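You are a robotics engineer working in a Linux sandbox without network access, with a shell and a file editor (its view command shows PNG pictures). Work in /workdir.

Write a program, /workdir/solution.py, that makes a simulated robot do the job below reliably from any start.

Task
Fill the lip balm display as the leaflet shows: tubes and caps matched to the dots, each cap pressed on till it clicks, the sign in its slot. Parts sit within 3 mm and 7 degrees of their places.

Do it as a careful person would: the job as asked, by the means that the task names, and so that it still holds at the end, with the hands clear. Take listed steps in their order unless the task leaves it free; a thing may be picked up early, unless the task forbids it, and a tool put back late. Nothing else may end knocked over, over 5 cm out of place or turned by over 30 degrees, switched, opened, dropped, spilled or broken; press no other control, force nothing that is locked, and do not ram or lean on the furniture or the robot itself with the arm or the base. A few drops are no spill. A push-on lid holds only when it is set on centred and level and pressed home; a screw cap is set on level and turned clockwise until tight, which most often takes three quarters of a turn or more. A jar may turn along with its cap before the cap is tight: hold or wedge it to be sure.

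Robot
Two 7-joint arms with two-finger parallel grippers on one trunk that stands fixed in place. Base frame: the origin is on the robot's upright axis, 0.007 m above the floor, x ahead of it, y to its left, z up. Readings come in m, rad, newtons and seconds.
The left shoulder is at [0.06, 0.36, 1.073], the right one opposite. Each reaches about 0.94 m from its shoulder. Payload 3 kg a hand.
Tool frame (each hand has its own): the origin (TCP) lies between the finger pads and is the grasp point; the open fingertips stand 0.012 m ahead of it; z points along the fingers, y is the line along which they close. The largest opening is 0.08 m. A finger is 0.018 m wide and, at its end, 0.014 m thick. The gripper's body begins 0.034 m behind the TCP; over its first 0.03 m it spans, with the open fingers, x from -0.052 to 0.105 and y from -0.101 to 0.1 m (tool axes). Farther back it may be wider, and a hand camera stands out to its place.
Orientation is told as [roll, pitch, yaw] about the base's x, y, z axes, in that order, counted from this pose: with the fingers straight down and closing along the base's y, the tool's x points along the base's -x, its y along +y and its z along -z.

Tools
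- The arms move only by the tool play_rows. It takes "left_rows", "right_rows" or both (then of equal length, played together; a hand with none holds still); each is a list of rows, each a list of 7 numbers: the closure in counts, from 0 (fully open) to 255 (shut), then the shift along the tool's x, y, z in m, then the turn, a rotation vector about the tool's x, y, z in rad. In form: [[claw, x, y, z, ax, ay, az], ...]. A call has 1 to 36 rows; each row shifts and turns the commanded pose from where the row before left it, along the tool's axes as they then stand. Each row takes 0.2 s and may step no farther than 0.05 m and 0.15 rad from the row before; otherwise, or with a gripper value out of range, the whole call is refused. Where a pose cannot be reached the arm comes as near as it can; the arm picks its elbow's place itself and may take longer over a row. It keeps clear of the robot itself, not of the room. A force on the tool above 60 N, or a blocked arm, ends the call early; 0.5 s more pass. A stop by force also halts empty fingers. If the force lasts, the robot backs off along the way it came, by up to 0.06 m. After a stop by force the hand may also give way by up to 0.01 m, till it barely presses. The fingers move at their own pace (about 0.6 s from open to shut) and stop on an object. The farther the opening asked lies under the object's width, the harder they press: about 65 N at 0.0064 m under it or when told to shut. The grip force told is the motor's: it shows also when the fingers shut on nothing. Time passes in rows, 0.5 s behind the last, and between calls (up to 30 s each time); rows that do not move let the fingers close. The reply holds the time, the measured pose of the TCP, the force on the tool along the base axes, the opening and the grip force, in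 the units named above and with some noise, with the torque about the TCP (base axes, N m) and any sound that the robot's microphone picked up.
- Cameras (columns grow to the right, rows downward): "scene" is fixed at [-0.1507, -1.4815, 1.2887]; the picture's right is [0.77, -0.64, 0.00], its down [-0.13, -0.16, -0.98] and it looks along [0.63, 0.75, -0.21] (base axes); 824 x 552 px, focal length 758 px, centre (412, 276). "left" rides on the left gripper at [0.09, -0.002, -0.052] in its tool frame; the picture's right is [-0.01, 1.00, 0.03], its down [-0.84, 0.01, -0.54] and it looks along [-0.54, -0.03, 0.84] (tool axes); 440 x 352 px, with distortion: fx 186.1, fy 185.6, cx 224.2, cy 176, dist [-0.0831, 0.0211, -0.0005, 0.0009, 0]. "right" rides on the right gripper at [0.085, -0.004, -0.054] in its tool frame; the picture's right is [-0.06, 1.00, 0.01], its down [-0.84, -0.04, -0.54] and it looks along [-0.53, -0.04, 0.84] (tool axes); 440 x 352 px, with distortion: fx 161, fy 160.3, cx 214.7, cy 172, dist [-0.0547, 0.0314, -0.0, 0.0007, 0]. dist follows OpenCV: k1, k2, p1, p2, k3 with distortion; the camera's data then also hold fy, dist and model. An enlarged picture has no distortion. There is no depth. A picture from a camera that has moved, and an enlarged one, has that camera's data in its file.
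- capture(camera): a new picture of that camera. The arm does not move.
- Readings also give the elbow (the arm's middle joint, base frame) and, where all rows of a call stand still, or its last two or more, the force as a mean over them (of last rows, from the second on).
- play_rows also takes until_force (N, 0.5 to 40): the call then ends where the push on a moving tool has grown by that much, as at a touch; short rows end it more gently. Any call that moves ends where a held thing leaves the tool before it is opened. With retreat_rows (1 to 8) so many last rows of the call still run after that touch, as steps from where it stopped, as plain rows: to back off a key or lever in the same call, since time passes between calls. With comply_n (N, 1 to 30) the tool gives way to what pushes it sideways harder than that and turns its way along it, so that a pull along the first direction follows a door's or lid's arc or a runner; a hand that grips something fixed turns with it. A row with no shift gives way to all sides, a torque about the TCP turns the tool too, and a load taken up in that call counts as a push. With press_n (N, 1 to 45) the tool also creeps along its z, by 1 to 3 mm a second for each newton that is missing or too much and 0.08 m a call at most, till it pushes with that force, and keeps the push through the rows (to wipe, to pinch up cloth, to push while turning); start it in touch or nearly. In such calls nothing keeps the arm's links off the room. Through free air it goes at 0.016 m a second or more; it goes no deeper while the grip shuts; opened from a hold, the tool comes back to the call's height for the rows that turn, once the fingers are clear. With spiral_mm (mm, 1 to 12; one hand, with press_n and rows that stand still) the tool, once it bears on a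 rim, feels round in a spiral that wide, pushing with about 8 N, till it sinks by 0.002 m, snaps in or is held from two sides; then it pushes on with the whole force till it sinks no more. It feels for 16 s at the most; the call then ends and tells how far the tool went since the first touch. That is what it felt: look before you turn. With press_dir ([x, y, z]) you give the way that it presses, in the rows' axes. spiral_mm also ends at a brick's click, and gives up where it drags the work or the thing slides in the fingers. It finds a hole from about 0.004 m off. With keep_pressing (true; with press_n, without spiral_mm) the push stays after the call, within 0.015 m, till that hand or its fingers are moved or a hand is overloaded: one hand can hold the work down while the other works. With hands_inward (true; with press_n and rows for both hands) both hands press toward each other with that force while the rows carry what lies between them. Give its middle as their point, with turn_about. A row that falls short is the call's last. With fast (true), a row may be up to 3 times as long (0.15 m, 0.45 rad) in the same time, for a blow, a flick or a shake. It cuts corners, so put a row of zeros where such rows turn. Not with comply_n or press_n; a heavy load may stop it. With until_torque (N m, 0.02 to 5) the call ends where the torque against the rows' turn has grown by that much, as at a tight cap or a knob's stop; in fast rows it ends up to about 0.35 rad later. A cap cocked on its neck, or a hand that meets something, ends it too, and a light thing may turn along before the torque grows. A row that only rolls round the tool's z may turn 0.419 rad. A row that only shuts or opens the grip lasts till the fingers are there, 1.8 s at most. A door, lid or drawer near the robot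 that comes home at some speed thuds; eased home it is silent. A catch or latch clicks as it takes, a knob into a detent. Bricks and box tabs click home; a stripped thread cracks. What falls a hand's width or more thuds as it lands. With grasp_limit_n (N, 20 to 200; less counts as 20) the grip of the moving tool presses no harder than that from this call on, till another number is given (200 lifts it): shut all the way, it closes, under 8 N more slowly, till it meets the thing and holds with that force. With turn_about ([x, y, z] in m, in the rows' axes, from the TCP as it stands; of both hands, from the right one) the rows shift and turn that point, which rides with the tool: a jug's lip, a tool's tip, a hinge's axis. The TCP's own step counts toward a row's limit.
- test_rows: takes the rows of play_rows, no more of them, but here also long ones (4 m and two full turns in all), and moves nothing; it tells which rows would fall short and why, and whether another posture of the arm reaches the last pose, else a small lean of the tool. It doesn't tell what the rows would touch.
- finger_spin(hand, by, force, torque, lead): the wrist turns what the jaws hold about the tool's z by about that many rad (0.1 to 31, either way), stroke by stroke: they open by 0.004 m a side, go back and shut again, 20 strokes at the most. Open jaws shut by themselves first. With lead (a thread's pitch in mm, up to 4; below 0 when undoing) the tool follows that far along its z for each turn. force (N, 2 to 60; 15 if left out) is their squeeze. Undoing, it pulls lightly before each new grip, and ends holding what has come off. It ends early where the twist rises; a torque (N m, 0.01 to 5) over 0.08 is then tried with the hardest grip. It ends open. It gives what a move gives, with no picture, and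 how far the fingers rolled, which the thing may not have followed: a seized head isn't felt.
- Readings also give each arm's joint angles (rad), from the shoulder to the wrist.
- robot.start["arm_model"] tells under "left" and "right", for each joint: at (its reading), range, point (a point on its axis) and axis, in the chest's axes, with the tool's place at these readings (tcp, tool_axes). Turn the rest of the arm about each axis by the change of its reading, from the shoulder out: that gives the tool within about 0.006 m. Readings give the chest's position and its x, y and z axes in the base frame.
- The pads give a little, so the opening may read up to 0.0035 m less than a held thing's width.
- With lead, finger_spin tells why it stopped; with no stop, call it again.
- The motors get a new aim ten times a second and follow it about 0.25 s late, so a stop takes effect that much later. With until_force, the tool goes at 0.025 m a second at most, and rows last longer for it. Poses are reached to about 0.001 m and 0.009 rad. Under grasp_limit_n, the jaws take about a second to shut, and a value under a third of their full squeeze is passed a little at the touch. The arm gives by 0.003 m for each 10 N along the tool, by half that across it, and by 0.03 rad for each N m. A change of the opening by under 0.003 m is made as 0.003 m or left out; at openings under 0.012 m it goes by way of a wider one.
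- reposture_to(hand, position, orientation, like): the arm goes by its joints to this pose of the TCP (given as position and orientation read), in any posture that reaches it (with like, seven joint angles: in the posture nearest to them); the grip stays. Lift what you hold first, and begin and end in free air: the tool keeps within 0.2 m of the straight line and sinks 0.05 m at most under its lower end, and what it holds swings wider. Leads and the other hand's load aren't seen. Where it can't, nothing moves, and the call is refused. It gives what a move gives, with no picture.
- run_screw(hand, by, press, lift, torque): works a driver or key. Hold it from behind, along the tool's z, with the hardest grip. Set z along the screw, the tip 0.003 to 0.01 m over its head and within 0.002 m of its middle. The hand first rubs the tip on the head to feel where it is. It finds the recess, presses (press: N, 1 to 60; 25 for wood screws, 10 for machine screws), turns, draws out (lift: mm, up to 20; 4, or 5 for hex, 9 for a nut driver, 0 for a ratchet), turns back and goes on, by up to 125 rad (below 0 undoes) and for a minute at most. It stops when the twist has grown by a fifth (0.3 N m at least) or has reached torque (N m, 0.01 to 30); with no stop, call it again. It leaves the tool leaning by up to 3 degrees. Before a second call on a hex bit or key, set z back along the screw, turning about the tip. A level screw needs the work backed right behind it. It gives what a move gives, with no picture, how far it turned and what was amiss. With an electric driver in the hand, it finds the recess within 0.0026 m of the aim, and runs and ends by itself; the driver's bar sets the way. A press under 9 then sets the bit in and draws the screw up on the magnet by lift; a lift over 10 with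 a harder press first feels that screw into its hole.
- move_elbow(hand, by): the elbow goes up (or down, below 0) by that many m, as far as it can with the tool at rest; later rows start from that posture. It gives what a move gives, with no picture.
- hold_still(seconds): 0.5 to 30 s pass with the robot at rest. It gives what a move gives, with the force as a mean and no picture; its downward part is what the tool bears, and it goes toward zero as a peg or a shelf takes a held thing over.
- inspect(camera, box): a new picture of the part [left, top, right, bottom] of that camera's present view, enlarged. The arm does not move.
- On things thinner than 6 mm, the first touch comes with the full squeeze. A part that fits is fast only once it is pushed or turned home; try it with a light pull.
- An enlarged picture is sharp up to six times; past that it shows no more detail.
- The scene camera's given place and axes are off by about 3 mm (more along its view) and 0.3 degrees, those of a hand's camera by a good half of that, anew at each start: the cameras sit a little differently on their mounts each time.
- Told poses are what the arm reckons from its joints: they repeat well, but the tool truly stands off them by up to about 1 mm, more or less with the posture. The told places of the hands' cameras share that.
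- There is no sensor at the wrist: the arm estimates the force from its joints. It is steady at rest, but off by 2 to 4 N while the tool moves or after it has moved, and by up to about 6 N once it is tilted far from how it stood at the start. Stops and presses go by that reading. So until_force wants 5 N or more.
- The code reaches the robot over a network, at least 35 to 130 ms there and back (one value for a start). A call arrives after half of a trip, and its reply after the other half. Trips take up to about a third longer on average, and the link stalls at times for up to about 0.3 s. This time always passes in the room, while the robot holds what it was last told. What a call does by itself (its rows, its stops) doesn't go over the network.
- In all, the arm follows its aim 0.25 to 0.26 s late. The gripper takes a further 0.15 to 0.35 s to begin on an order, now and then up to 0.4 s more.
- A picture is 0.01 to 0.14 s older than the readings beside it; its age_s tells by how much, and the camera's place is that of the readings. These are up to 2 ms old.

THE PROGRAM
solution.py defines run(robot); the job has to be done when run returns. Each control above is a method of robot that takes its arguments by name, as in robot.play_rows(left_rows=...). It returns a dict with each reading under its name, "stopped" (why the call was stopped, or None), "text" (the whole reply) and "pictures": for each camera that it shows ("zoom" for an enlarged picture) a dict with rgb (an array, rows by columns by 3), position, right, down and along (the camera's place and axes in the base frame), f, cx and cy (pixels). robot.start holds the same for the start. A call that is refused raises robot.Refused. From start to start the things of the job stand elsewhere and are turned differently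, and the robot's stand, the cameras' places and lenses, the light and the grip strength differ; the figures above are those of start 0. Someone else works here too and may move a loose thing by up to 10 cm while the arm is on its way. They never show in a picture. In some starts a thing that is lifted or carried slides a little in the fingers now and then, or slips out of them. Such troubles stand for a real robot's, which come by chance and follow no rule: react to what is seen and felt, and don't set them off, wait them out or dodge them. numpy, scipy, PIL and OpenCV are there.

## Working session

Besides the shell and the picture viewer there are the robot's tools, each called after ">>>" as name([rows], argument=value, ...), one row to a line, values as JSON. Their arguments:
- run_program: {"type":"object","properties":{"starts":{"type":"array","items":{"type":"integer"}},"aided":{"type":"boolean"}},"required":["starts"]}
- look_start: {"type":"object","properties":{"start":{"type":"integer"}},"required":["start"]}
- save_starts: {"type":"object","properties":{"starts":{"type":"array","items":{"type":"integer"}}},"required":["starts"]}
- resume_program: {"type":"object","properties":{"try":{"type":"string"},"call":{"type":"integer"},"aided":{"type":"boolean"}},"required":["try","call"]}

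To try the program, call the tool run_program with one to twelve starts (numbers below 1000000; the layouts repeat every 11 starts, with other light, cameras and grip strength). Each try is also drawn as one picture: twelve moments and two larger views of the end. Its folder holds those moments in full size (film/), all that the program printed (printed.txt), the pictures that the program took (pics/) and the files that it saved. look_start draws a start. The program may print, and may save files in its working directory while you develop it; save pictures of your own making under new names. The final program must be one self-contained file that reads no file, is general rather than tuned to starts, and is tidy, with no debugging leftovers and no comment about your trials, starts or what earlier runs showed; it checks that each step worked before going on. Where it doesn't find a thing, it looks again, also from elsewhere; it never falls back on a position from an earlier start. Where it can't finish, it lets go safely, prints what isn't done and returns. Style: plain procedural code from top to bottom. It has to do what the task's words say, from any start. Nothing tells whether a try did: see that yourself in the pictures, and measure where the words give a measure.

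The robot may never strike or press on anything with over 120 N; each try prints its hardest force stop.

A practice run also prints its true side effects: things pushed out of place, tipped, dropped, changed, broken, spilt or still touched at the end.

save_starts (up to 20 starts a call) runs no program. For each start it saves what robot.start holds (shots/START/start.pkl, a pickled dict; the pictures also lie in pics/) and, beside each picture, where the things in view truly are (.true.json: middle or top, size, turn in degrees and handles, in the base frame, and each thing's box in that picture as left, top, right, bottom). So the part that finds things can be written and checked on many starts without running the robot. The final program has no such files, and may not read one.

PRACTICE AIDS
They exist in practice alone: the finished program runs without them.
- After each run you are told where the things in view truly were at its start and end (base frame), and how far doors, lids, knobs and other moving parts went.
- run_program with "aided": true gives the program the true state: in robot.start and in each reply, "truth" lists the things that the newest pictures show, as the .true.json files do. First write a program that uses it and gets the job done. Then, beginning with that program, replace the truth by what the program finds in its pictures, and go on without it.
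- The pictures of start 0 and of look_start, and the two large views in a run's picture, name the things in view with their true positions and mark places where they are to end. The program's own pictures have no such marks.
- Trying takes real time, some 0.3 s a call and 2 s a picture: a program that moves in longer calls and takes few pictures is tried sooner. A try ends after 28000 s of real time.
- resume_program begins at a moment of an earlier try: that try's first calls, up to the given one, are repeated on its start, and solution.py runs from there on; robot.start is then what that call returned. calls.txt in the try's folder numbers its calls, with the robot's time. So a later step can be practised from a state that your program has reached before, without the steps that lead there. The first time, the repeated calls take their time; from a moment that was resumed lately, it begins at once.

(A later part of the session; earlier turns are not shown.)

```bash
cd /workdir && wc -l src/*.py && cat build.sh && cat src/p1*.py src/p2*.py
```

```text
   142 src/debug.py
   183 src/p1_head.py
   103 src/p2_world.py
   168 src/p3_motion.py
   337 src/p4_vision.py
   386 src/p5_find.py
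   264 src/p6_plan.py
   330 src/p7_parts.py
   182 src/p8_sign.py
    82 src/p9_job.py
  2177 total
#!/bin/bash
cd /workdir
cat src/p[0-9]*.py > core.py
cp core.py solution.py
if [ -n "$1" ]; then cat src/$1.py >> solution.py; fi
python3 -m py_compile solution.py
"""Fill the lip balm display: back row tubes, their caps, front row tubes, their caps, then the sign.

Everything is found with the two hand cameras.  Known shapes are fitted to the edges in enlarged
pictures, grasps are chosen for reach and clearance, and each step is looked at or felt afterwards.
A step that goes wrong raises RuntimeError; the robot then lets go safely, looks again and repeats it.

A pose is a pair (position, axes).  A thing is named by a pair (kind, colour).
"""
from itertools import combinations, product

import cv2
import numpy as np
from scipy.spatial.transform import Rotation

MM = 0.001
DEG = np.pi / 180
UP = np.array([0.0, 0.0, 1.0])
FINGERS_DOWN = np.diag([-1.0, 1.0, -1.0])

# Colours as (hue in degrees, half width of the hue band, saturation from, saturation to).
COLOURS = {
    "red": (354, 17, 0.48, 1.1), "orange": (28, 12, 0.56, 1.1), "yellow": (53, 12, 0.52, 1.1),
    "green": (142, 32, 0.27, 1.1), "blue": (213, 17, 0.36, 1.1), "purple": (260, 22, 0.27, 1.1),
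    "pink": (326, 24, 0.20, 0.48), "stripe": (160, 32, 0.17, 1.1),
}
BACK_ROW = ("red", "orange", "yellow", "green")
FRONT_ROW = ("blue", "purple", "pink")
SIGN, STAND = ("sign", "stripe"), ("stand", "wooden")
LEAFLET_STEPS = [[(kind, colour) for colour in row] for row in (BACK_ROW, FRONT_ROW) for kind in ("tube", "cap")]
LEAFLET_STEPS.append([SIGN])

# The kit's nominal shapes in mm.  All of them are multiplied by one scale, which is measured.
# Stand frame: x toward its back, y to the left, z up from the mat.
HOLES = {"red": (10, 66, 47), "orange": (10, 22, 47), "yellow": (10, -22, 47), "green": (10, -66, 47),
         "blue": (-34, 44, 32), "purple": (-34, 0, 32), "pink": (-34, -44, 32)}
HOLE_RADIUS, HOLE_DEPTH, DOT_RADIUS, DOT_AHEAD = 8.45, 20.0, 4.0, 16.3
STAND_BLOCKS = (((-60, -90, 0), (60, 90, 32)), ((-14, -90, 0), (32.6, 90, 47)), ((38.2, -79, 0), (57.8, 79, 59)))
SLOT_X, SLOT_TOP, SLOT_DEPTH, SLOT_HALF_WIDTH, SLOT_HALF_LENGTH = 48.0, 59.0, 18.0, 2.8, 71.0
TUBE_RADIUS, TUBE_BODY, TUBE_LENGTH, FOOT_CHAMFER, NECK_RADIUS, NECK_CHAMFER = 8.05, 50.0, 64.0, 1.0, 6.7, 1.4
CAP_RADIUS, CAP_LENGTH, CAP_CHAMFER, CAP_PROUD = 8.25, 19.5, 1.0, 2.0
SIGN_HALF_LENGTH, SIGN_HEIGHT, SIGN_STRIPE, SIGN_THICKNESS = 70.0, 88.0, 6.0, 2.0
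RADIUS = {"tube": TUBE_RADIUS, "cap": CAP_RADIUS, "sign": SIGN_THICKNESS / 2}
LENGTH = {"tube": TUBE_LENGTH, "cap": CAP_LENGTH, "sign": SIGN_HEIGHT}
COLOURED_LENGTH = {"tube": TUBE_BODY, "cap": CAP_LENGTH}

# The hand in the tool frame, in mm.  A finger's y counts from its pad's face.
PAD_HALF_WIDTH, PAD_BACK, PAD_FRONT, PAD_THICKNESS, PAD_MIDDLE = 8.7, -5.27, 10.27, 10.15, 3.4
FINGER_BOXES = (((-9, 0, -6), (9, 14.5, 12.2)), ((-10, 4, -15), (10, 21, -6)), ((-11, 8, -34), (11, 26.5, -15)))
BODY_BOXES = (((-15, -101, -46), (15, 101, -34)), ((-22, -103, -110), (22, 103, -46)),
              ((-50, -90, -230), (50, 90, -110)), ((-52, -16, -80), (-27, 16, -36)), ((20, -6, -88), (72, 6, -58)))

# Grasps: the pads' height on a standing and on a fallen part (nominal mm), and how much wider the fingers open.
GRASP_HEIGHTS = {"tube": (44, 49), "cap": (14,)}
FALLEN_HEIGHTS = {"tube": (44, 37, 29, 21, 13, 6), "cap": (14, 9)}
PICK_SPARE, RELEASE_SPARE, SIGN_OPENING, SIGN_PICK_OPENING = 8 * MM, 5 * MM, 22 * MM, 34 * MM
PINCH_HEIGHT, HANDOVER_COST = SIGN_HEIGHT - 16.0, 5.0

# Where the hands go (x, |y|, z) to search the work top, with the band of x that they look at from there,
# and the corners of the area in which things are looked for.
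LOOKOUTS = (((0.63, 0.16, 1.02), (0.67, 0.92)), ((0.73, 0.28, 1.0), (0.67, 0.92)),
            ((0.56, 0.22, 1.03), (0.52, 0.78)), ((0.76, 0.15, 1.03), (0.70, 0.98)), ((0.64, 0.42, 1.04), (0.55, 0.95)))
WORK_AREA = (0.45, -0.62), (0.96, 0.62)

# How far an arm's two long links may be stretched; they span 0.719 m.
REACH = 0.712

arms = {}
world = {}


# ---------------------------------------------------------------- geometry

def unit(vectors):
    return vectors / np.maximum(np.linalg.norm(vectors, axis=-1, keepdims=True), 1e-12)


def turn(rotation_vector):
    return Rotation.from_rotvec(rotation_vector).as_matrix()


def yawed(angle):
    cos, sin = np.cos(angle), np.sin(angle)
    return np.array([[cos, -sin, 0.0], [sin, cos, 0.0], [0.0, 0.0, 1.0]])


def yaw_of(axes):
    return np.arctan2(axes[1, 0], axes[0, 0])


def wrap(angle):
    return (angle + np.pi) % (2 * np.pi) - np.pi


def angle_between(a, b):
    return np.arctan2(np.linalg.norm(np.cross(a, b)), a @ b)


def rotation_between(a, b):
    """The shortest turn that takes direction a to direction b; a half turn goes about x."""
    return turn(unit(np.cross(a, b) + (1e-10, 0, 0)) * angle_between(a, b))


def direction(slant, heading):
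    """The direction that leans from upright by slant, toward heading."""
    return np.array([np.sin(slant) * np.cos(heading), np.sin(slant) * np.sin(heading), np.cos(slant)])


def axes_along(axis):
    """Axes that have this direction as their z, and a level y."""
    return rotation_between(UP, axis) @ yawed(np.arctan2(axis[1], axis[0]))


def is_upright(pose):
    return pose[1][2, 2] > np.cos(10 * DEG)


def tool_axes(yaw, tilt=0.0):
    """Fingers down and closing level, then tilted about the closing line; above zero lowers the camera."""
    return yawed(yaw) @ turn([0.0, -tilt, 0.0]) @ FINGERS_DOWN


def size(nominal_mm):
    return np.asarray(nominal_mm, float) * MM * world["scale"]


def placed(pose, nominal_mm):
    """A point of a thing, given in the thing's own nominal millimetres, in the base frame."""
    return pose[0] + size(nominal_mm) @ pose[1].T


def shifted(pose, by):
    return pose[0] + by, pose[1]


def drawn_back(tool, distance):
    return shifted(tool, -distance * tool[1][:, 2])


def turned_about(pose, point, rotation_vector):
    change = turn(rotation_vector)
    return point + change @ (pose[0] - point), change @ pose[1]


def in_frame(frame, pose):
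    return frame[1].T @ (pose[0] - frame[0]), frame[1].T @ pose[1]


def from_frame(frame, pose):
    return frame[0] + frame[1] @ pose[0], frame[1] @ pose[1]


def tool_holding(pose, in_hand):
    """Where the tool is when the thing that it holds is at this pose."""
    axes = pose[1] @ in_hand[1].T
    return pose[0] - axes @ in_hand[0], axes


def corners(low, high):
    return np.array(list(product(*zip(low, high))), float)


def gaps_to(boxes, points):
    """Each point's distance from the nearest of these boxes."""
    outside = np.maximum(np.maximum(boxes[:, 0] - points[:, None], points[:, None] - boxes[:, 1]), 0)
    return np.sqrt(np.sum(outside ** 2, axis=2).min(axis=1))


def lowest_corner(boxes, normal):
    return np.min(boxes * normal, axis=1).sum(axis=1).min()


def middle_of(thing, pose):
    return placed(pose, (0, 0, LENGTH[thing[0]] / 2))


def lowest(part, pose):
    """The height of a tube's or a cap's lowest point."""
    along, across = abs(pose[1][2, 2]), np.linalg.norm(pose[1][:2, 2])
    return middle_of(part, pose)[2] - size(LENGTH[part[0]] / 2 * along + RADIUS[part[0]] * across)


def named(thing):
    return thing[0] if thing in (SIGN, STAND) else f"{thing[1]} {thing[0]}"


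# ---------------------------------------------------------------- what stands where
# world["loose"] holds the poses of the things that lie about, world["done"] names those in their places.

def seat_of(thing):
    """A thing's pose in the finished display."""
    if thing == SIGN:
        point = (SLOT_X, 0, SLOT_TOP - SLOT_DEPTH)
    else:
        point = np.add(HOLES[thing[1]], (0, 0, TUBE_BODY * (thing[0] == "cap") - HOLE_DEPTH))
    return placed(world["stand"], point), world["stand"][1]


def held_pose(arm):
    return from_frame(arm["at"], arm["in_hand"])


def known_poses():
    poses = {**world["loose"], **{thing: seat_of(thing) for thing in world["done"]}}
    for arm in arms.values():
        if arm["held"]:
            poses[arm["held"]] = held_pose(arm)
    return poses


def bounds_of(thing):
    """The corners of a thing's bounding box in its own nominal millimetres."""
    if thing == STAND:
        return corners(STAND_BLOCKS[0][0], (*STAND_BLOCKS[0][1][:2], SLOT_TOP))
    radius = RADIUS[thing[0]]
    half = SIGN_HALF_LENGTH if thing == SIGN else radius
    return corners((-radius, -half, 0), (radius, half, LENGTH[thing[0]]))


def solids(*left_out):
    """The known things as beads (x, y, z, radius) for the round ones and boxes (pose, low, high) for the rest."""
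    beads, boxes = [np.zeros((0, 4))], []
    if world["stand"] and STAND not in left_out:
        boxes += [(world["stand"], size(low), size(high)) for low, high in STAND_BLOCKS]
    for thing, pose in known_poses().items():
        if thing == SIGN and thing not in left_out:
            boxes.append((pose, *size(bounds_of(SIGN)[[0, -1]])))
        elif thing not in left_out:
            levels = np.linspace(5.5, LENGTH[thing[0]] - 5.5, int(LENGTH[thing[0]] / 6))
            centres = placed(pose, levels[:, None] * UP)
            beads.append(np.c_[centres, np.full(len(levels), size(RADIUS[thing[0]]))])
    return np.concatenate(beads), boxes


def box_spots(pose, low, high, spacing, radius=0.0):
    """Rows of (x, y, z, radius) that cover a box's faces."""
    steps = (np.linspace(*each) for each in zip(low, high, ((high - low) / spacing).astype(int) + 2))
    points = np.stack(np.meshgrid(*steps), axis=-1).reshape(-1, 3)
    points = pose[0] + points[np.any((points == low) | (points == high), axis=1)] @ pose[1].T
    return np.c_[points, np.full(len(points), radius)]


def obstacles(near, *left_out):
    """The known things around a point as rows of (x, y, z, radius)."""
    beads, boxes = solids(*left_out)
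    spots = np.concatenate([beads] + [box_spots(*box, (0.006, 0.006, 0.01)) for box in boxes])
    return spots[(np.linalg.norm(spots[:, :2] - near[:2], axis=1) < 0.19) & (spots[:, 2] > world["mat"] + MM)]


def hand_boxes(width):
    """The fingers (the first six) and the hand's body as boxes (low, high) in the tool frame."""
    finger = np.multiply(FINGER_BOXES, MM) + [0, width / 2, 0]
    return np.concatenate([finger, np.sort(finger * [1, -1, 1], axis=1), np.multiply(BODY_BOXES, MM)])


def boxes_with_camera(arm, width):
    camera = arm["camera_place"] + (0.004, 0, -0.005)
    return np.concatenate([hand_boxes(width), [[camera - 0.015, camera + 0.015]]])


def hidden_test(*left_out):
    """A function that tells which points a view cannot see for the hands and the other known things."""
    beads, boxes = solids(*left_out)

    def hidden(view, points):
        sight, to_beads = points - view["eye"], beads[:, :3] - view["eye"]
        distance = np.linalg.norm(sight, axis=1, keepdims=True)
        along = sight / distance @ to_beads.T
        near = np.sum(to_beads ** 2, axis=1) - along ** 2 < (beads[:, 3] + 0.5 * MM) ** 2
        poses, lows, highs = zip(*boxes, *view["hands"])
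        origins, axes = (np.array(each) for each in zip(*poses))
        starts, ways = (view["eye"] - origins)[:, None] @ axes, sight @ axes + 1e-9
        a, b = (np.array(lows)[:, None] - starts) / ways, (np.array(highs)[:, None] - starts) / ways
        enters, leaves = np.minimum(a, b).max(axis=2), np.maximum(a, b).min(axis=2)
        return (np.any(near & (along > 0) & (along < distance + 4 * MM), axis=1)
                | np.any((enters < leaves) & (leaves > 0) & (enters < 0.995), axis=0))

    return hidden


def support_height(points):
    """The height of the mat or the stand under each point."""
    local = (points - world["stand"][0]) @ world["stand"][1]
    height = np.zeros(len(points))
    for low, high in size(STAND_BLOCKS):
        height[np.all((local[:, :2] > low[:2]) & (local[:, :2] < high[:2]), axis=1)] = high[2]
    return world["mat"] + height
```

```bash
cd /workdir && cat src/p3*.py src/p4*.py
```

```text
# ---------------------------------------------------------------- moving the arms
# An arm's "aim" is its commanded pose, "at" its measured one.  "held" names the thing in its fingers,
# and "in_hand" is that thing's pose in the tool frame.

def note(reply):
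    for name, arm in arms.items():
        axes = Rotation.from_euler("xyz", reply[name + "_orientation"]).as_matrix() @ FINGERS_DOWN
        arm["at"] = np.array(reply[name + "_position"], float), axes
        arm["width"], arm["force"] = reply[name + "_width"], np.array(reply[name + "_ft_force"], float)
        arm["joints"] = np.array(reply[name + "_joint angles"], float)
    world["clicks"] += "snap" in reply["text"] or "click" in reply["text"]


def start_arms(robot):
    start = robot.start
    for name, side in (("left", 1), ("right", -1)):
        shoulder = np.add(start["chest position"], start["arm_model"][name]["point"][0])
        arms[name] = {"name": name, "side": side, "shoulder": shoulder, "claw": 0, "held": None,
                      "white": np.ones(3), "camera_shift": np.zeros(3)}
    note(start)
    for name, arm in arms.items():
        picture = start["pictures"][name]
        arm["aim"], arm["first_joints"] = arm["at"], arm["joints"]
        arm["camera_place"], arm["camera_axes"] = in_frame(arm["at"], camera_pose(picture))
        arm["lens"] = np.array([[picture["f"], 0, picture["cx"]],
                                [0, picture.get("fy", picture["f"]), picture["cy"]], [0, 0, 1]], float)
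        arm["distortion"] = np.array(picture.get("dist", [0] * 5), float)
        arm["picture_size"] = np.array(picture["rgb"].shape[1::-1])


def other_arm(arm):
    return arms["left" if arm["name"] == "right" else "right"]


def play(robot, arm, poses, step=0.046, still=0, **options):
    """Move through the poses in rows no longer than step.  Returns why the arm stopped early, or None."""
    rows, here = [], arm["aim"]
    for pose in poses:
        shift, turning = pose[0] - here[0], Rotation.from_matrix(here[1].T @ pose[1]).as_rotvec()
        count = int(max(np.linalg.norm(shift) / step, np.linalg.norm(turning) / 0.14)) + 1
        for i in range(count):
            axes = here[1] @ turn(turning * i / count)
            rows.append([arm["claw"], *(shift @ axes / count).tolist(), *(turning / count).tolist()])
        here = pose
    rows += [[arm["claw"], 0, 0, 0, 0, 0, 0]] * still
    arm["aim"] = here
    for first in range(0, len(rows), 36):
        reply = robot.play_rows(**{arm["name"] + "_rows": rows[first:first + 36]}, **options)
        note(reply)
        if reply["stopped"]:
            break
    if reply["stopped"] or np.linalg.norm(arm["force"]) < 7:
        if np.linalg.norm(arm["at"][0] - here[0]) > 0.6 * MM:
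            arm["aim"] = arm["at"][0], here[1]
        if Rotation.from_matrix(here[1].T @ arm["at"][1]).magnitude() > 0.025:
            arm["aim"] = arm["at"]
    if arm["held"] and (arm["width"] < 0.3 * size(RADIUS[arm["held"][0]]) or "left the tool" in reply["text"]):
        lost, arm["held"] = arm["held"], None
        raise RuntimeError(f"the {named(lost)} is no longer between the fingers")
    return reply["stopped"]


def move(robot, arm, poses, step=0.046):
    """A move through free air, which ends at rest on the last pose."""
    for _ in range(3):
        stopped = play(robot, arm, poses, step, still=2)
        if stopped:
            raise RuntimeError(f"the {arm['name']} arm was stopped: {stopped}")
        miss = np.linalg.norm(arm["at"][0] - poses[-1][0])
        if miss < 1.5 * MM:
            return
        poses = poses[-1:]
    if miss > 5 * MM:
        raise RuntimeError(f"the {arm['name']} arm fell {miss / MM:.0f} mm short")


def lower_till_touch(robot, arm, distance, force):
    """Go straight down by at most this distance.  Returns whether something was touched."""
    return bool(play(robot, arm, [shifted(arm["aim"], -distance * UP)], 0.004, until_force=force))


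def rise(robot, arm, distance):
    move(robot, arm, [shifted(arm["aim"], distance * UP)], 0.02)


def wrist_turn(arm, pose):
    """The tool's turn about its own axis as the middle of the wrist's range and the angle from there."""
    outward = pose[0] - arm["shoulder"]
    middle = np.arctan2(outward[1], outward[0]) - arm["side"] * 45 * DEG
    level = rotation_between(pose[1][:, 2], -UP) @ pose[1] @ FINGERS_DOWN
    return middle, wrap(yaw_of(level) - middle)


def stretch(arm, point, pointing):
    """How far the arm's two long links must reach for this place of the tool."""
    wrist = point - 0.207 * pointing - arm["shoulder"]
    along = wrist @ pointing
    return np.hypot(np.sqrt(max(wrist @ wrist - along ** 2, 0)) - 0.088, along)


def raised_to(arm, pose, height):
    """The pose lifted to this height, and drawn toward the shoulder if it would be out of reach there."""
    pose = shifted(pose, max(height - pose[0][2], 0) * UP)
    for _ in range(25):
        if stretch(arm, pose[0], pose[1][:, 2]) > REACH:
            pose = shifted(pose, 0.003 * unit((arm["shoulder"] - pose[0]) * (1, 1, 0)))
    return pose


def lifted_clear(arm, pose):
    """The pose lifted so far that the hand and its load pass over whatever stands near it."""
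    thing = arm["held"]
    if thing in (None, SIGN):
        hanging = np.linalg.norm(arm["in_hand"][0]) if thing else 0.045
        return raised_to(arm, pose, world["mat"] + (0.15 if thing or SIGN in world["done"] else 0.12) + hanging)
    hand = [box_spots(pose, *box, 0.04)[:, :3] for box in boxes_with_camera(arm, arm["width"])]
    points = np.concatenate(hand + [placed(from_frame(pose, arm["in_hand"]), bounds_of(thing))])
    spots = obstacles(pose[0], thing)
    near = np.linalg.norm(points[:, None, :2] - spots[:, :2], axis=2) < 0.04
    tallest = np.max(near * (spots[:, 2] + spots[:, 3]), axis=1, initial=world["mat"] + size(TUBE_LENGTH))
    return raised_to(arm, pose, pose[0][2] + np.max(tallest - points[:, 2]) + 0.014)


def travel(robot, arm, pose):
    """Go up till clear and across to above the pose, turning the wrist the way that it can."""
    step = 0.025 if arm["held"] else 0.045
    start, end = lifted_clear(arm, arm["aim"]), lifted_clear(arm, pose)
    first, last = sum(wrist_turn(arm, start)), sum(wrist_turn(arm, end))
    turning = abs(last - first) + angle_between(start[1][:, 2], end[1][:, 2])
    count = int(max(np.linalg.norm(end[0] - start[0]) / step, turning / 0.135)) + 1
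    path = [raised_to(arm, arm["aim"], min(arm["aim"][0][2] + 0.04, start[0][2])), start, start]
    for share in np.arange(1, count) / count:
        pointing = unit(start[1][:, 2] + share * (end[1][:, 2] - start[1][:, 2]))
        axes = rotation_between(-UP, pointing) @ tool_axes(first + share * (last - first))
        path.append(lifted_clear(arm, (start[0] + share * (end[0] - start[0]), axes)))
    move(robot, arm, path + [end], step + MM)


def is_wound_up(arm):
    """Whether the shoulder's and the upper arm's turning joints have drifted against each other."""
    return np.abs(arm["joints"][[0, 2]]).max() > 1.2


def park(robot, arm):
    """Take the hand out to its side, and bring a wound-up arm back to an easy posture there."""
    place = np.array([0.60, arm["side"] * 0.43, 1.04])
    if np.linalg.norm(arm["at"][0] - place) > 0.01:
        travel(robot, arm, (place, tool_axes(0)))
    if is_wound_up(arm):
        note(robot.reposture_to(hand=arm["name"], position=place.tolist(), orientation=[0, 0, 0],
                                like=arm["first_joints"].tolist()))
        arm["aim"] = arm["at"]


def claw_for(width):
    return int(np.clip(round(255 * (1 - width / 0.08)), 0, 255))


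def set_fingers(robot, arm, width, **options):
    """Open or shut the fingers where the hand stands and wait till they are there."""
    arm["claw"] = claw_for(width)
    for _ in range(4):
        before = arm["width"]
        play(robot, arm, [], still=3, **options)
        if abs(arm["width"] - width) < 1.5 * MM or abs(arm["width"] - before) < 0.3 * MM:
            break


# ---------------------------------------------------------------- pictures

def camera_pose(picture):
    left, _, right = np.linalg.svd(np.array([picture["right"], picture["down"], picture["along"]], float).T)
    return np.array(picture["position"], float), left @ right


def make_view(arm, picture):
    """A picture with its corrected camera, where the hands were at that moment, and its colours."""
    camera = camera_pose(picture)
    tool = tool_holding(camera, (arm["camera_place"], arm["camera_axes"]))
    view = {"eye": camera[0] + tool[1] @ arm["camera_shift"], "axes": camera[1], "f": float(picture["f"]),
            "centre": np.array([picture["cx"], picture["cy"]], float), "arm": arm, "tool": tool,
            "hands": [(each["at"], *box) for each in arms.values()
                      for box in hand_boxes(each["width"] + (0 if each["held"] else 2 * MM))],
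            "raw": cv2.GaussianBlur(picture["rgb"].astype(np.float32), (0, 0), 0.8)}
    set_colours(view)
    return view


def set_colours(view):
    view["rgb"] = view["raw"] / np.float32(view["arm"]["white"])
    view["hsv"], view["maps"] = cv2.cvtColor(view["rgb"], cv2.COLOR_RGB2HSV), {}


def look(robot, arm, points, margin=0.01):
    """An enlarged picture from the hand's camera that frames these points with a margin (m) around them."""
    eye, axes = from_frame(arm["at"], (arm["camera_place"], arm["camera_axes"]))
    local = (np.reshape(points, (-1, 3)) - eye) @ axes
    depth = np.maximum(local[:, 2:], 0.02)
    flat = np.clip(np.concatenate([local[:, :2] - margin, local[:, :2] + margin]) / np.tile(depth, (2, 1)), -1.4, 1.4)
    pixels = cv2.projectPoints(np.c_[flat, np.ones(len(flat))], np.zeros(3), np.zeros(3),
                               arm["lens"], arm["distortion"])[0][:, 0]
    full = arm["picture_size"]
    low, high = np.clip(pixels.min(axis=0), 0, full), np.clip(pixels.max(axis=0), 0, full)
    half = full / 2 * np.clip(np.max((high - low) / full), 0.17, 0.99)
    middle = np.clip((low + high) / 2, half, full - half)
    reply = robot.inspect(camera=arm["name"], box=np.r_[middle - half, middle + half].astype(int).tolist())
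    return make_view(arm, reply["pictures"]["zoom"])


def project(view, points):
    local = (points - view["eye"]) @ view["axes"]
    return view["centre"] + view["f"] * local[..., :2] / np.maximum(local[..., 2:], 0.005)


def rays(view, pixels):
    flat = (np.asarray(pixels, float) - view["centre"]) / view["f"]
    return np.concatenate([flat, np.ones_like(flat[..., :1])], axis=-1) @ view["axes"].T


def on_level(view, pixels, height):
    ray = rays(view, pixels)
    return view["eye"] + ray * ((height - view["eye"][2]) / np.minimum(ray[..., 2:], -0.01))


def pixels_per_metre(view, point):
    return view["f"] / max((point - view["eye"]) @ view["axes"][:, 2], 0.01)


def in_picture(view, pixels, margin=0):
    height, width = view["rgb"].shape[:2]
    return np.all((pixels >= margin) & (pixels <= np.array([width, height]) - 1 - margin), axis=-1)


def sample(image, pixels):
    pixels = np.float32(pixels)
    return cv2.remap(image, pixels[..., 0], pixels[..., 1], cv2.INTER_LINEAR, borderMode=cv2.BORDER_REPLICATE)


def colour_map(view, colour):
    """How well each pixel matches one of the kit's colours, from 0 to 1."""
    if colour not in view["maps"]:
        hue, half_width, least, most = COLOURS[colour]
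        h, s, v = cv2.split(view["hsv"])
        off = np.abs((h - hue + 180) % 360 - 180)
        match = np.clip((half_width - off) / 6 + 0.5, 0, 1) * np.clip((s - least) / 0.14 + 0.5, 0, 1)
        view["maps"][colour] = match * np.clip((most - s) / 0.06 + 0.5, 0, 1) * np.clip((v - 12) / 12, 0, 1)
    return view["maps"][colour]


def colour_mask(view, colour):
    """The pixels of a colour, leaving out broad areas such as a wooden top of a similar shade."""
    if (colour, "mask") not in view["maps"]:
        mask = colour_map(view, colour) > 0.5
        if colour in ("orange", "yellow"):
            span = int(0.04 * view["f"] / max(view["eye"][2] - world["mat"], 0.1)) | 1
            saturation = view["hsv"][..., 1]
            broad = cv2.morphologyEx(cv2.medianBlur(saturation, 5), cv2.MORPH_OPEN, np.ones((span, span), np.uint8))
            mask &= saturation > broad + 0.1
        view["maps"][colour, "mask"] = cv2.morphologyEx(np.uint8(mask), cv2.MORPH_OPEN, np.ones((2, 2), np.uint8))
    return view["maps"][colour, "mask"]


def blobs(view, colour, least=6):
    """The connected patches of a colour, each as an array of pixels."""
    count, labels, stats, _ = cv2.connectedComponentsWithStats(colour_mask(view, colour))
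    biggest = sorted(range(1, count), key=lambda i: -stats[i, cv2.CC_STAT_AREA])[:25]
    return [np.argwhere(labels == i)[:, ::-1].astype(float) for i in biggest if stats[i, cv2.CC_STAT_AREA] >= least]


def balance_white(view):
    """Take the pale mat, which fills most of the work area, as the camera's white."""
    height, width = view["raw"].shape[:2]
    spots = on_level(view, np.dstack(np.meshgrid(np.arange(width), np.arange(height))), world["mat"])
    pixels = view["raw"][(np.abs(spots[..., 0] - 0.76) < 0.1) & (np.abs(spots[..., 1]) < 0.3)]
    palest = pixels.min(axis=1)
    white = np.median(pixels[palest >= np.median(palest)], axis=0)
    view["arm"]["white"] = white / white.mean()
    set_colours(view)


# ---------------------------------------------------------------- fitting outlines to edges
# An outline is a list of strokes (points, outward directions, what lies inside, directions along it).
# What lies inside is a colour's name, "dark", "light" or "any".

def line(start, end, outward, inside, count):
    points = np.linspace(start, end, count)
    return points, np.tile(outward, (count, 1)), inside, np.tile(unit(points[-1] - points[0]), (count, 1))


def arc(centre, a, b, radius, angles, inside, outward=None):
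    spokes = np.cos(angles)[:, None] * a + np.sin(angles)[:, None] * b
    along = -np.sin(angles)[:, None] * a + np.cos(angles)[:, None] * b
    return centre + radius * spokes, spokes if outward is None else np.broadcast_to(outward, spokes.shape), inside, along


def find_edges(view, pixels, normals, inside, reach, sheen):
    """Along each normal, the offset in pixels of the best edge of the wanted kind, and whether there is one.

    A glossy part may show its colour only from sheen pixels inside its edge.
    """
    steps = np.arange(-np.ceil(reach) - 3, np.ceil(reach) + 3.1, 0.5)
    track = pixels[:, None] + steps[:, None] * normals[:, None]
    side = normals[:, None, ::-1] * [1.2, -1.2]
    strip = (sample(view["rgb"], track) + sample(view["rgb"], track + side) + sample(view["rgb"], track - side)) / 3
    change = strip[:, 8:-4] - strip[:, 4:-8]
    strength = np.linalg.norm(change, axis=2)
    if inside in COLOURS:
        deep, within, beyond = (sample(colour_map(view, inside), track[:, 6:-6] + away * normals[:, None])
                                for away in (-sheen, -3, 3))
        fitting = np.clip(np.maximum(deep, within) - beyond, 0, 1)
    elif inside == "any":
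        fitting = np.ones_like(strength)
    else:
        fitting = (change.sum(axis=2) > 0) == (inside == "dark")
    offsets = steps[6:-6]
    peak = np.zeros_like(strength, bool)
    peak[:, 1:-1] = (strength[:, 1:-1] >= strength[:, :-2]) & (strength[:, 1:-1] > strength[:, 2:])
    contrast = strength / (strip[:, 6:-6].mean(axis=2) + 40)
    score = peak * fitting * np.minimum(contrast, 0.5) * (contrast > 0.045) * np.exp(-0.7 * (offsets / reach) ** 2)
    best = np.clip(score.argmax(axis=1), 1, len(offsets) - 2)
    rows = np.arange(len(best))
    before, at, after = strength[rows, best - 1], strength[rows, best], strength[rows, best + 1]
    fine = np.clip((after - before) / np.maximum(2 * (2 * at - before - after), 1e-6), -1, 1)
    return offsets[best] + 0.5 * fine, score[rows, best] > 0.015


def match_outline(view, strokes, reach, hidden):
    """For the outline's points: the normals, the edges' places, which are in sight and which have an edge."""
    points, outward, along = (np.concatenate([stroke[i] for stroke in strokes]) for i in (0, 1, 3))
    insides = np.concatenate([[stroke[2]] * len(stroke[0]) for stroke in strokes])
    pixels = project(view, points)
    normals = unit(project(view, points + 1e-4 * along) - pixels)[:, ::-1] * [1, -1]
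    normals *= np.where(np.sum(normals * (project(view, points + 1e-4 * outward) - pixels), axis=1) < 0, -1, 1)[:, None]
    in_sight = in_picture(view, pixels, 4) & ~hidden(view, points)
    offsets, found = np.zeros(len(points)), np.zeros(len(points), bool)
    sheen = max(1.5 * MM * pixels_per_metre(view, points[0]), 3)
    for inside in set(insides[in_sight]):
        chosen = in_sight & (insides == inside)
        offsets[chosen], found[chosen] = find_edges(view, pixels[chosen], normals[chosen], inside, reach, sheen)
    return normals, pixels + offsets[:, None] * normals, in_sight, found


def fit_outline(views, outline, spread, search, hidden):
    """Adjust the numbers that outline(numbers, view) takes, from zero, till it lies on the pictures' edges.

    spread says how far each number is expected to be off, search how far (m) to look for edges at first.
    Returns the numbers, the share of the visible outline that lies on an edge, and that many points.
    """
    spread = np.asarray(spread, float)
    free = np.flatnonzero(spread > 0)
    numbers = np.zeros(len(spread))

    def pixels_of(values, view):
        return project(view, np.concatenate([stroke[0] for stroke in outline(values, view)]))

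    for narrowing in (1.0, 0.7, 0.45, 0.25, 0.1, 0.0):
        misses, slopes, widths, visible = [], [], [], 0
        for view in views:
            strokes = outline(numbers, view)
            # Misses count in pixels, or in quarter millimetres where the pixels are finer than that.
            pixel = 1 / pixels_per_metre(view, strokes[0][0][0])
            grain = max(0.25 * MM / pixel, 1.0)
            reach = float(np.clip(search * narrowing / pixel / grain, 3, 45))
            normals, edges, in_sight, found = match_outline(view, strokes, reach * grain, hidden)
            normals, now = normals / grain, pixels_of(numbers, view)
            moved = [pixels_of(numbers + 0.01 * spread * (np.arange(len(spread)) == i), view) for i in free]
            slopes.append(np.array([100 * np.sum(normals * (then - now), axis=1) for then in moved]).T[found])
            misses.append(np.sum(normals * (edges - now), axis=1)[found])
            widths.append(np.full(found.sum(), reach))
            visible += in_sight.sum()
        miss, slope, width = np.concatenate(misses), np.concatenate(slopes), np.concatenate(widths)
        step = np.zeros(len(free))
        for tightening in (0.6, 0.4, 0.25, 0.15, 0.1):
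            tolerance = np.maximum(width * tightening, 0.7)
            weight = 1 / (1 + ((miss - slope @ step) / tolerance) ** 2) ** 2 / np.maximum(tolerance, 1.0) ** 2
            step = np.linalg.solve((slope.T * weight) @ slope + np.eye(len(free)),
                                   (slope.T * weight) @ miss - numbers[free] / spread[free])
        numbers[free] += step * spread[free]
    good = int(np.sum(np.abs(miss - slope @ step) < 1.3))
    return numbers, good / max(visible, 1), good


def fit_pose(views, thing, pose, shift, turning, search, pivot=(0, 0, 0)):
    """Refine a thing's pose.  shift is the expected error along the base axes, turning that about its own."""
    centre, hidden = placed(pose, pivot), hidden_test(thing, ("tube", thing[1]))
    inner = placed(pose, np.linspace(bounds_of(thing), bounds_of(thing).mean(axis=0), 3).reshape(-1, 3))
    views = [view for view in views if in_picture(view, project(view, inner)).any()]
    if not views:
        return pose, 0.0

    def adjusted(numbers):
        return shifted(turned_about(pose, centre, pose[1] @ numbers[3:]), numbers[:3])

    spread = [*np.broadcast_to(shift, 3), *np.broadcast_to(turning, 3)]
    numbers, share, count = fit_outline(views, lambda n, view: outline_of(thing, adjusted(n), view, pose),
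                                        spread, search, hidden)
    return adjusted(numbers), share if count >= 15 else 0.0


# ---------------------------------------------------------------- the shapes' outlines

def pad_outline(tool, width):
    """The pads' edges as the hand's own camera sees them."""
    strokes, x = [], PAD_HALF_WIDTH
    for side in (-1, 1):
        inner, short, outer = side * (width / 2 / MM + np.array([1.5, PAD_THICKNESS - 1, PAD_THICKNESS]))
        strokes += [line([x, outer, PAD_BACK + 1], [x, outer, PAD_FRONT - 3], [0, side, 0], "dark", 10),
                    line([-x, inner, PAD_BACK], [-x, short, PAD_BACK], [-1, 0, -1], "dark", 8),
                    line([x, inner, PAD_FRONT], [x, short, PAD_FRONT], [0, 0, 1], "dark", 8)]
    return [(tool[0] + points @ tool[1].T * MM, outward @ tool[1].T, inside, along @ tool[1].T)
            for points, outward, inside, along in strokes]


def stand_outline(pose):
    """The dots, the empty holes, the slot and the upper edges of the blocks."""
    x, y, _ = pose[1].T
    circle = np.linspace(0, 2 * np.pi, 16, endpoint=False)
    strokes = []
    for colour, hole in HOLES.items():
        strokes.append(arc(placed(pose, hole) - size(DOT_AHEAD) * x, x, y, size(DOT_RADIUS), circle, colour))
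        if ("tube", colour) not in world["done"]:
            strokes.append(arc(placed(pose, hole), x, y, size(HOLE_RADIUS), circle, "dark"))
    for (front, right, _), (back, left, top) in STAND_BLOCKS:
        ends = placed(pose, [(front, right + 5, top), (front, left - 5, top)])
        strokes.append(line(*ends, -x, "any", 12))
        for side in (left, right):
            ends = placed(pose, [(front + 3, side, top), (min(back - 3, front + 42), side, top)])
            strokes.append(line(*ends, y, "any", 5))
    for side in (-1, 1):
        edge, end = SLOT_X + side * SLOT_HALF_WIDTH, side * SLOT_HALF_LENGTH
        strokes.append(line(*placed(pose, [(edge, -68, SLOT_TOP), (edge, 68, SLOT_TOP)]), side * x, "dark", 12))
        ends = placed(pose, [(SLOT_X - 1.5, end, SLOT_TOP), (SLOT_X + 1.5, end, SLOT_TOP)])
        strokes.append(line(*ends, side * y, "dark", 3))
    return strokes


def round_outline(pose, view, radius, low, high, inside, chamfers, count):
    """The silhouette of a cylinder that runs from low to high along the pose's z.

    chamfers tells how much each end's rim is cut back, or None to leave that end out.
    """
    axis = pose[1][:, 2]
    to_eye = view["eye"] - pose[0]
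    facing = to_eye - axis * (to_eye @ axis)
    a, b = unit(facing), np.cross(axis, unit(facing))
    grazing = np.arccos(min(size(radius) / max(np.linalg.norm(facing), 1e-6), 1.0))
    strokes = []
    for side in (-1, 1):
        spoke = np.cos(grazing) * a + side * np.sin(grazing) * b
        foot = pose[0] + size(radius) * spoke
        strokes.append(line(foot + axis * size(low + 2), foot + axis * size(high - 2.5), spoke, inside, count))
    for cut, level, way in zip(chamfers, (low, high), (-1, 1)):
        if cut is not None:
            elevation = np.arctan2(way * (to_eye @ axis - size(level)), np.linalg.norm(facing))
            rim = (level - way * cut, radius) if abs(elevation) > 45 * DEG else (level, radius - cut)
            angles, shade = np.linspace(-1.0, 1.0, 11) + np.pi * (elevation > 0), inside
            if 0 < elevation < 30 * DEG:
                # At a low angle an end mirrors the room, so that its near rim shows as well as its far one.
                angles, shade = np.r_[angles[::2], angles[1::2] + np.pi], "any"
            strokes.append(arc(pose[0] + axis * size(rim[0]), a, b, size(rim[1]), angles, shade, way * axis))
    return strokes


def tube_outline(pose, view, colour):
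    axis = pose[1][:, 2]
    facing = unit(np.cross(np.cross(axis, view["eye"] - pose[0]), axis))
    collar = arc(placed(pose, (0, 0, TUBE_BODY)), facing, np.cross(axis, facing), size(NECK_RADIUS),
                 np.linspace(-0.9, 0.9, 11), colour, axis)
    body = round_outline(pose, view, TUBE_RADIUS, 0, TUBE_BODY, colour, (FOOT_CHAMFER, None), 14)
    neck = round_outline(pose, view, NECK_RADIUS, TUBE_BODY + 2, TUBE_LENGTH, "any", (None, NECK_CHAMFER), 5)
    return body + [collar] + neck


def shows_face(view, pose):
    """Whether the sign at this pose is seen from far enough round to show its green stripe."""
    return abs(unit(view["eye"] - placed(pose, (0, 0, SIGN_HEIGHT))) @ pose[1][:, 0]) > 0.3


def sign_outline(pose, view, face_on):
    """The sign's green stripe and its other edges, or, seen edge on, the sides of its bright top."""
    x, y, z = pose[1].T
    half, top, low = SIGN_HALF_LENGTH, SIGN_HEIGHT, SIGN_HEIGHT - SIGN_STRIPE
    if not face_on:
        return [line(*placed(pose, [(face, 3 - half, top), (face, half - 3, top)]), face * x, "light", 30)
                for face in (-SIGN_THICKNESS / 2, SIGN_THICKNESS / 2)]
    face = np.sign((view["eye"] - pose[0]) @ x) * SIGN_THICKNESS / 2
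    levels = (top, z, "stripe", 24), (low, -z, "stripe", 24), (0, -z, "any", 8)
    strokes = [line(*placed(pose, [(face, 2 - half, level), (face, half - 2, level)]), *rest) for level, *rest in levels]
    for side in (-1, 1):
        for start, end, inside, count in ((low + 1.5, top - 1.5, "stripe", 6), (12, low - 2, "any", 14)):
            ends = placed(pose, [(face, side * half, start), (face, side * half, end)])
            strokes.append(line(*ends, side * y, inside, count))
    return strokes


def outline_of(thing, pose, view, first_guess):
    """A tube's z runs from its foot, a cap's from its mouth, the sign's from its lower edge (x goes through it)."""
    kind, colour = thing
    if kind == "tube":
        return tube_outline(pose, view, colour)
    if kind == "cap":
        return round_outline(pose, view, CAP_RADIUS, 0, CAP_LENGTH, colour, (0, CAP_CHAMFER), 8)
    return sign_outline(pose, view, shows_face(view, first_guess)) if kind == "sign" else stand_outline(pose)
```

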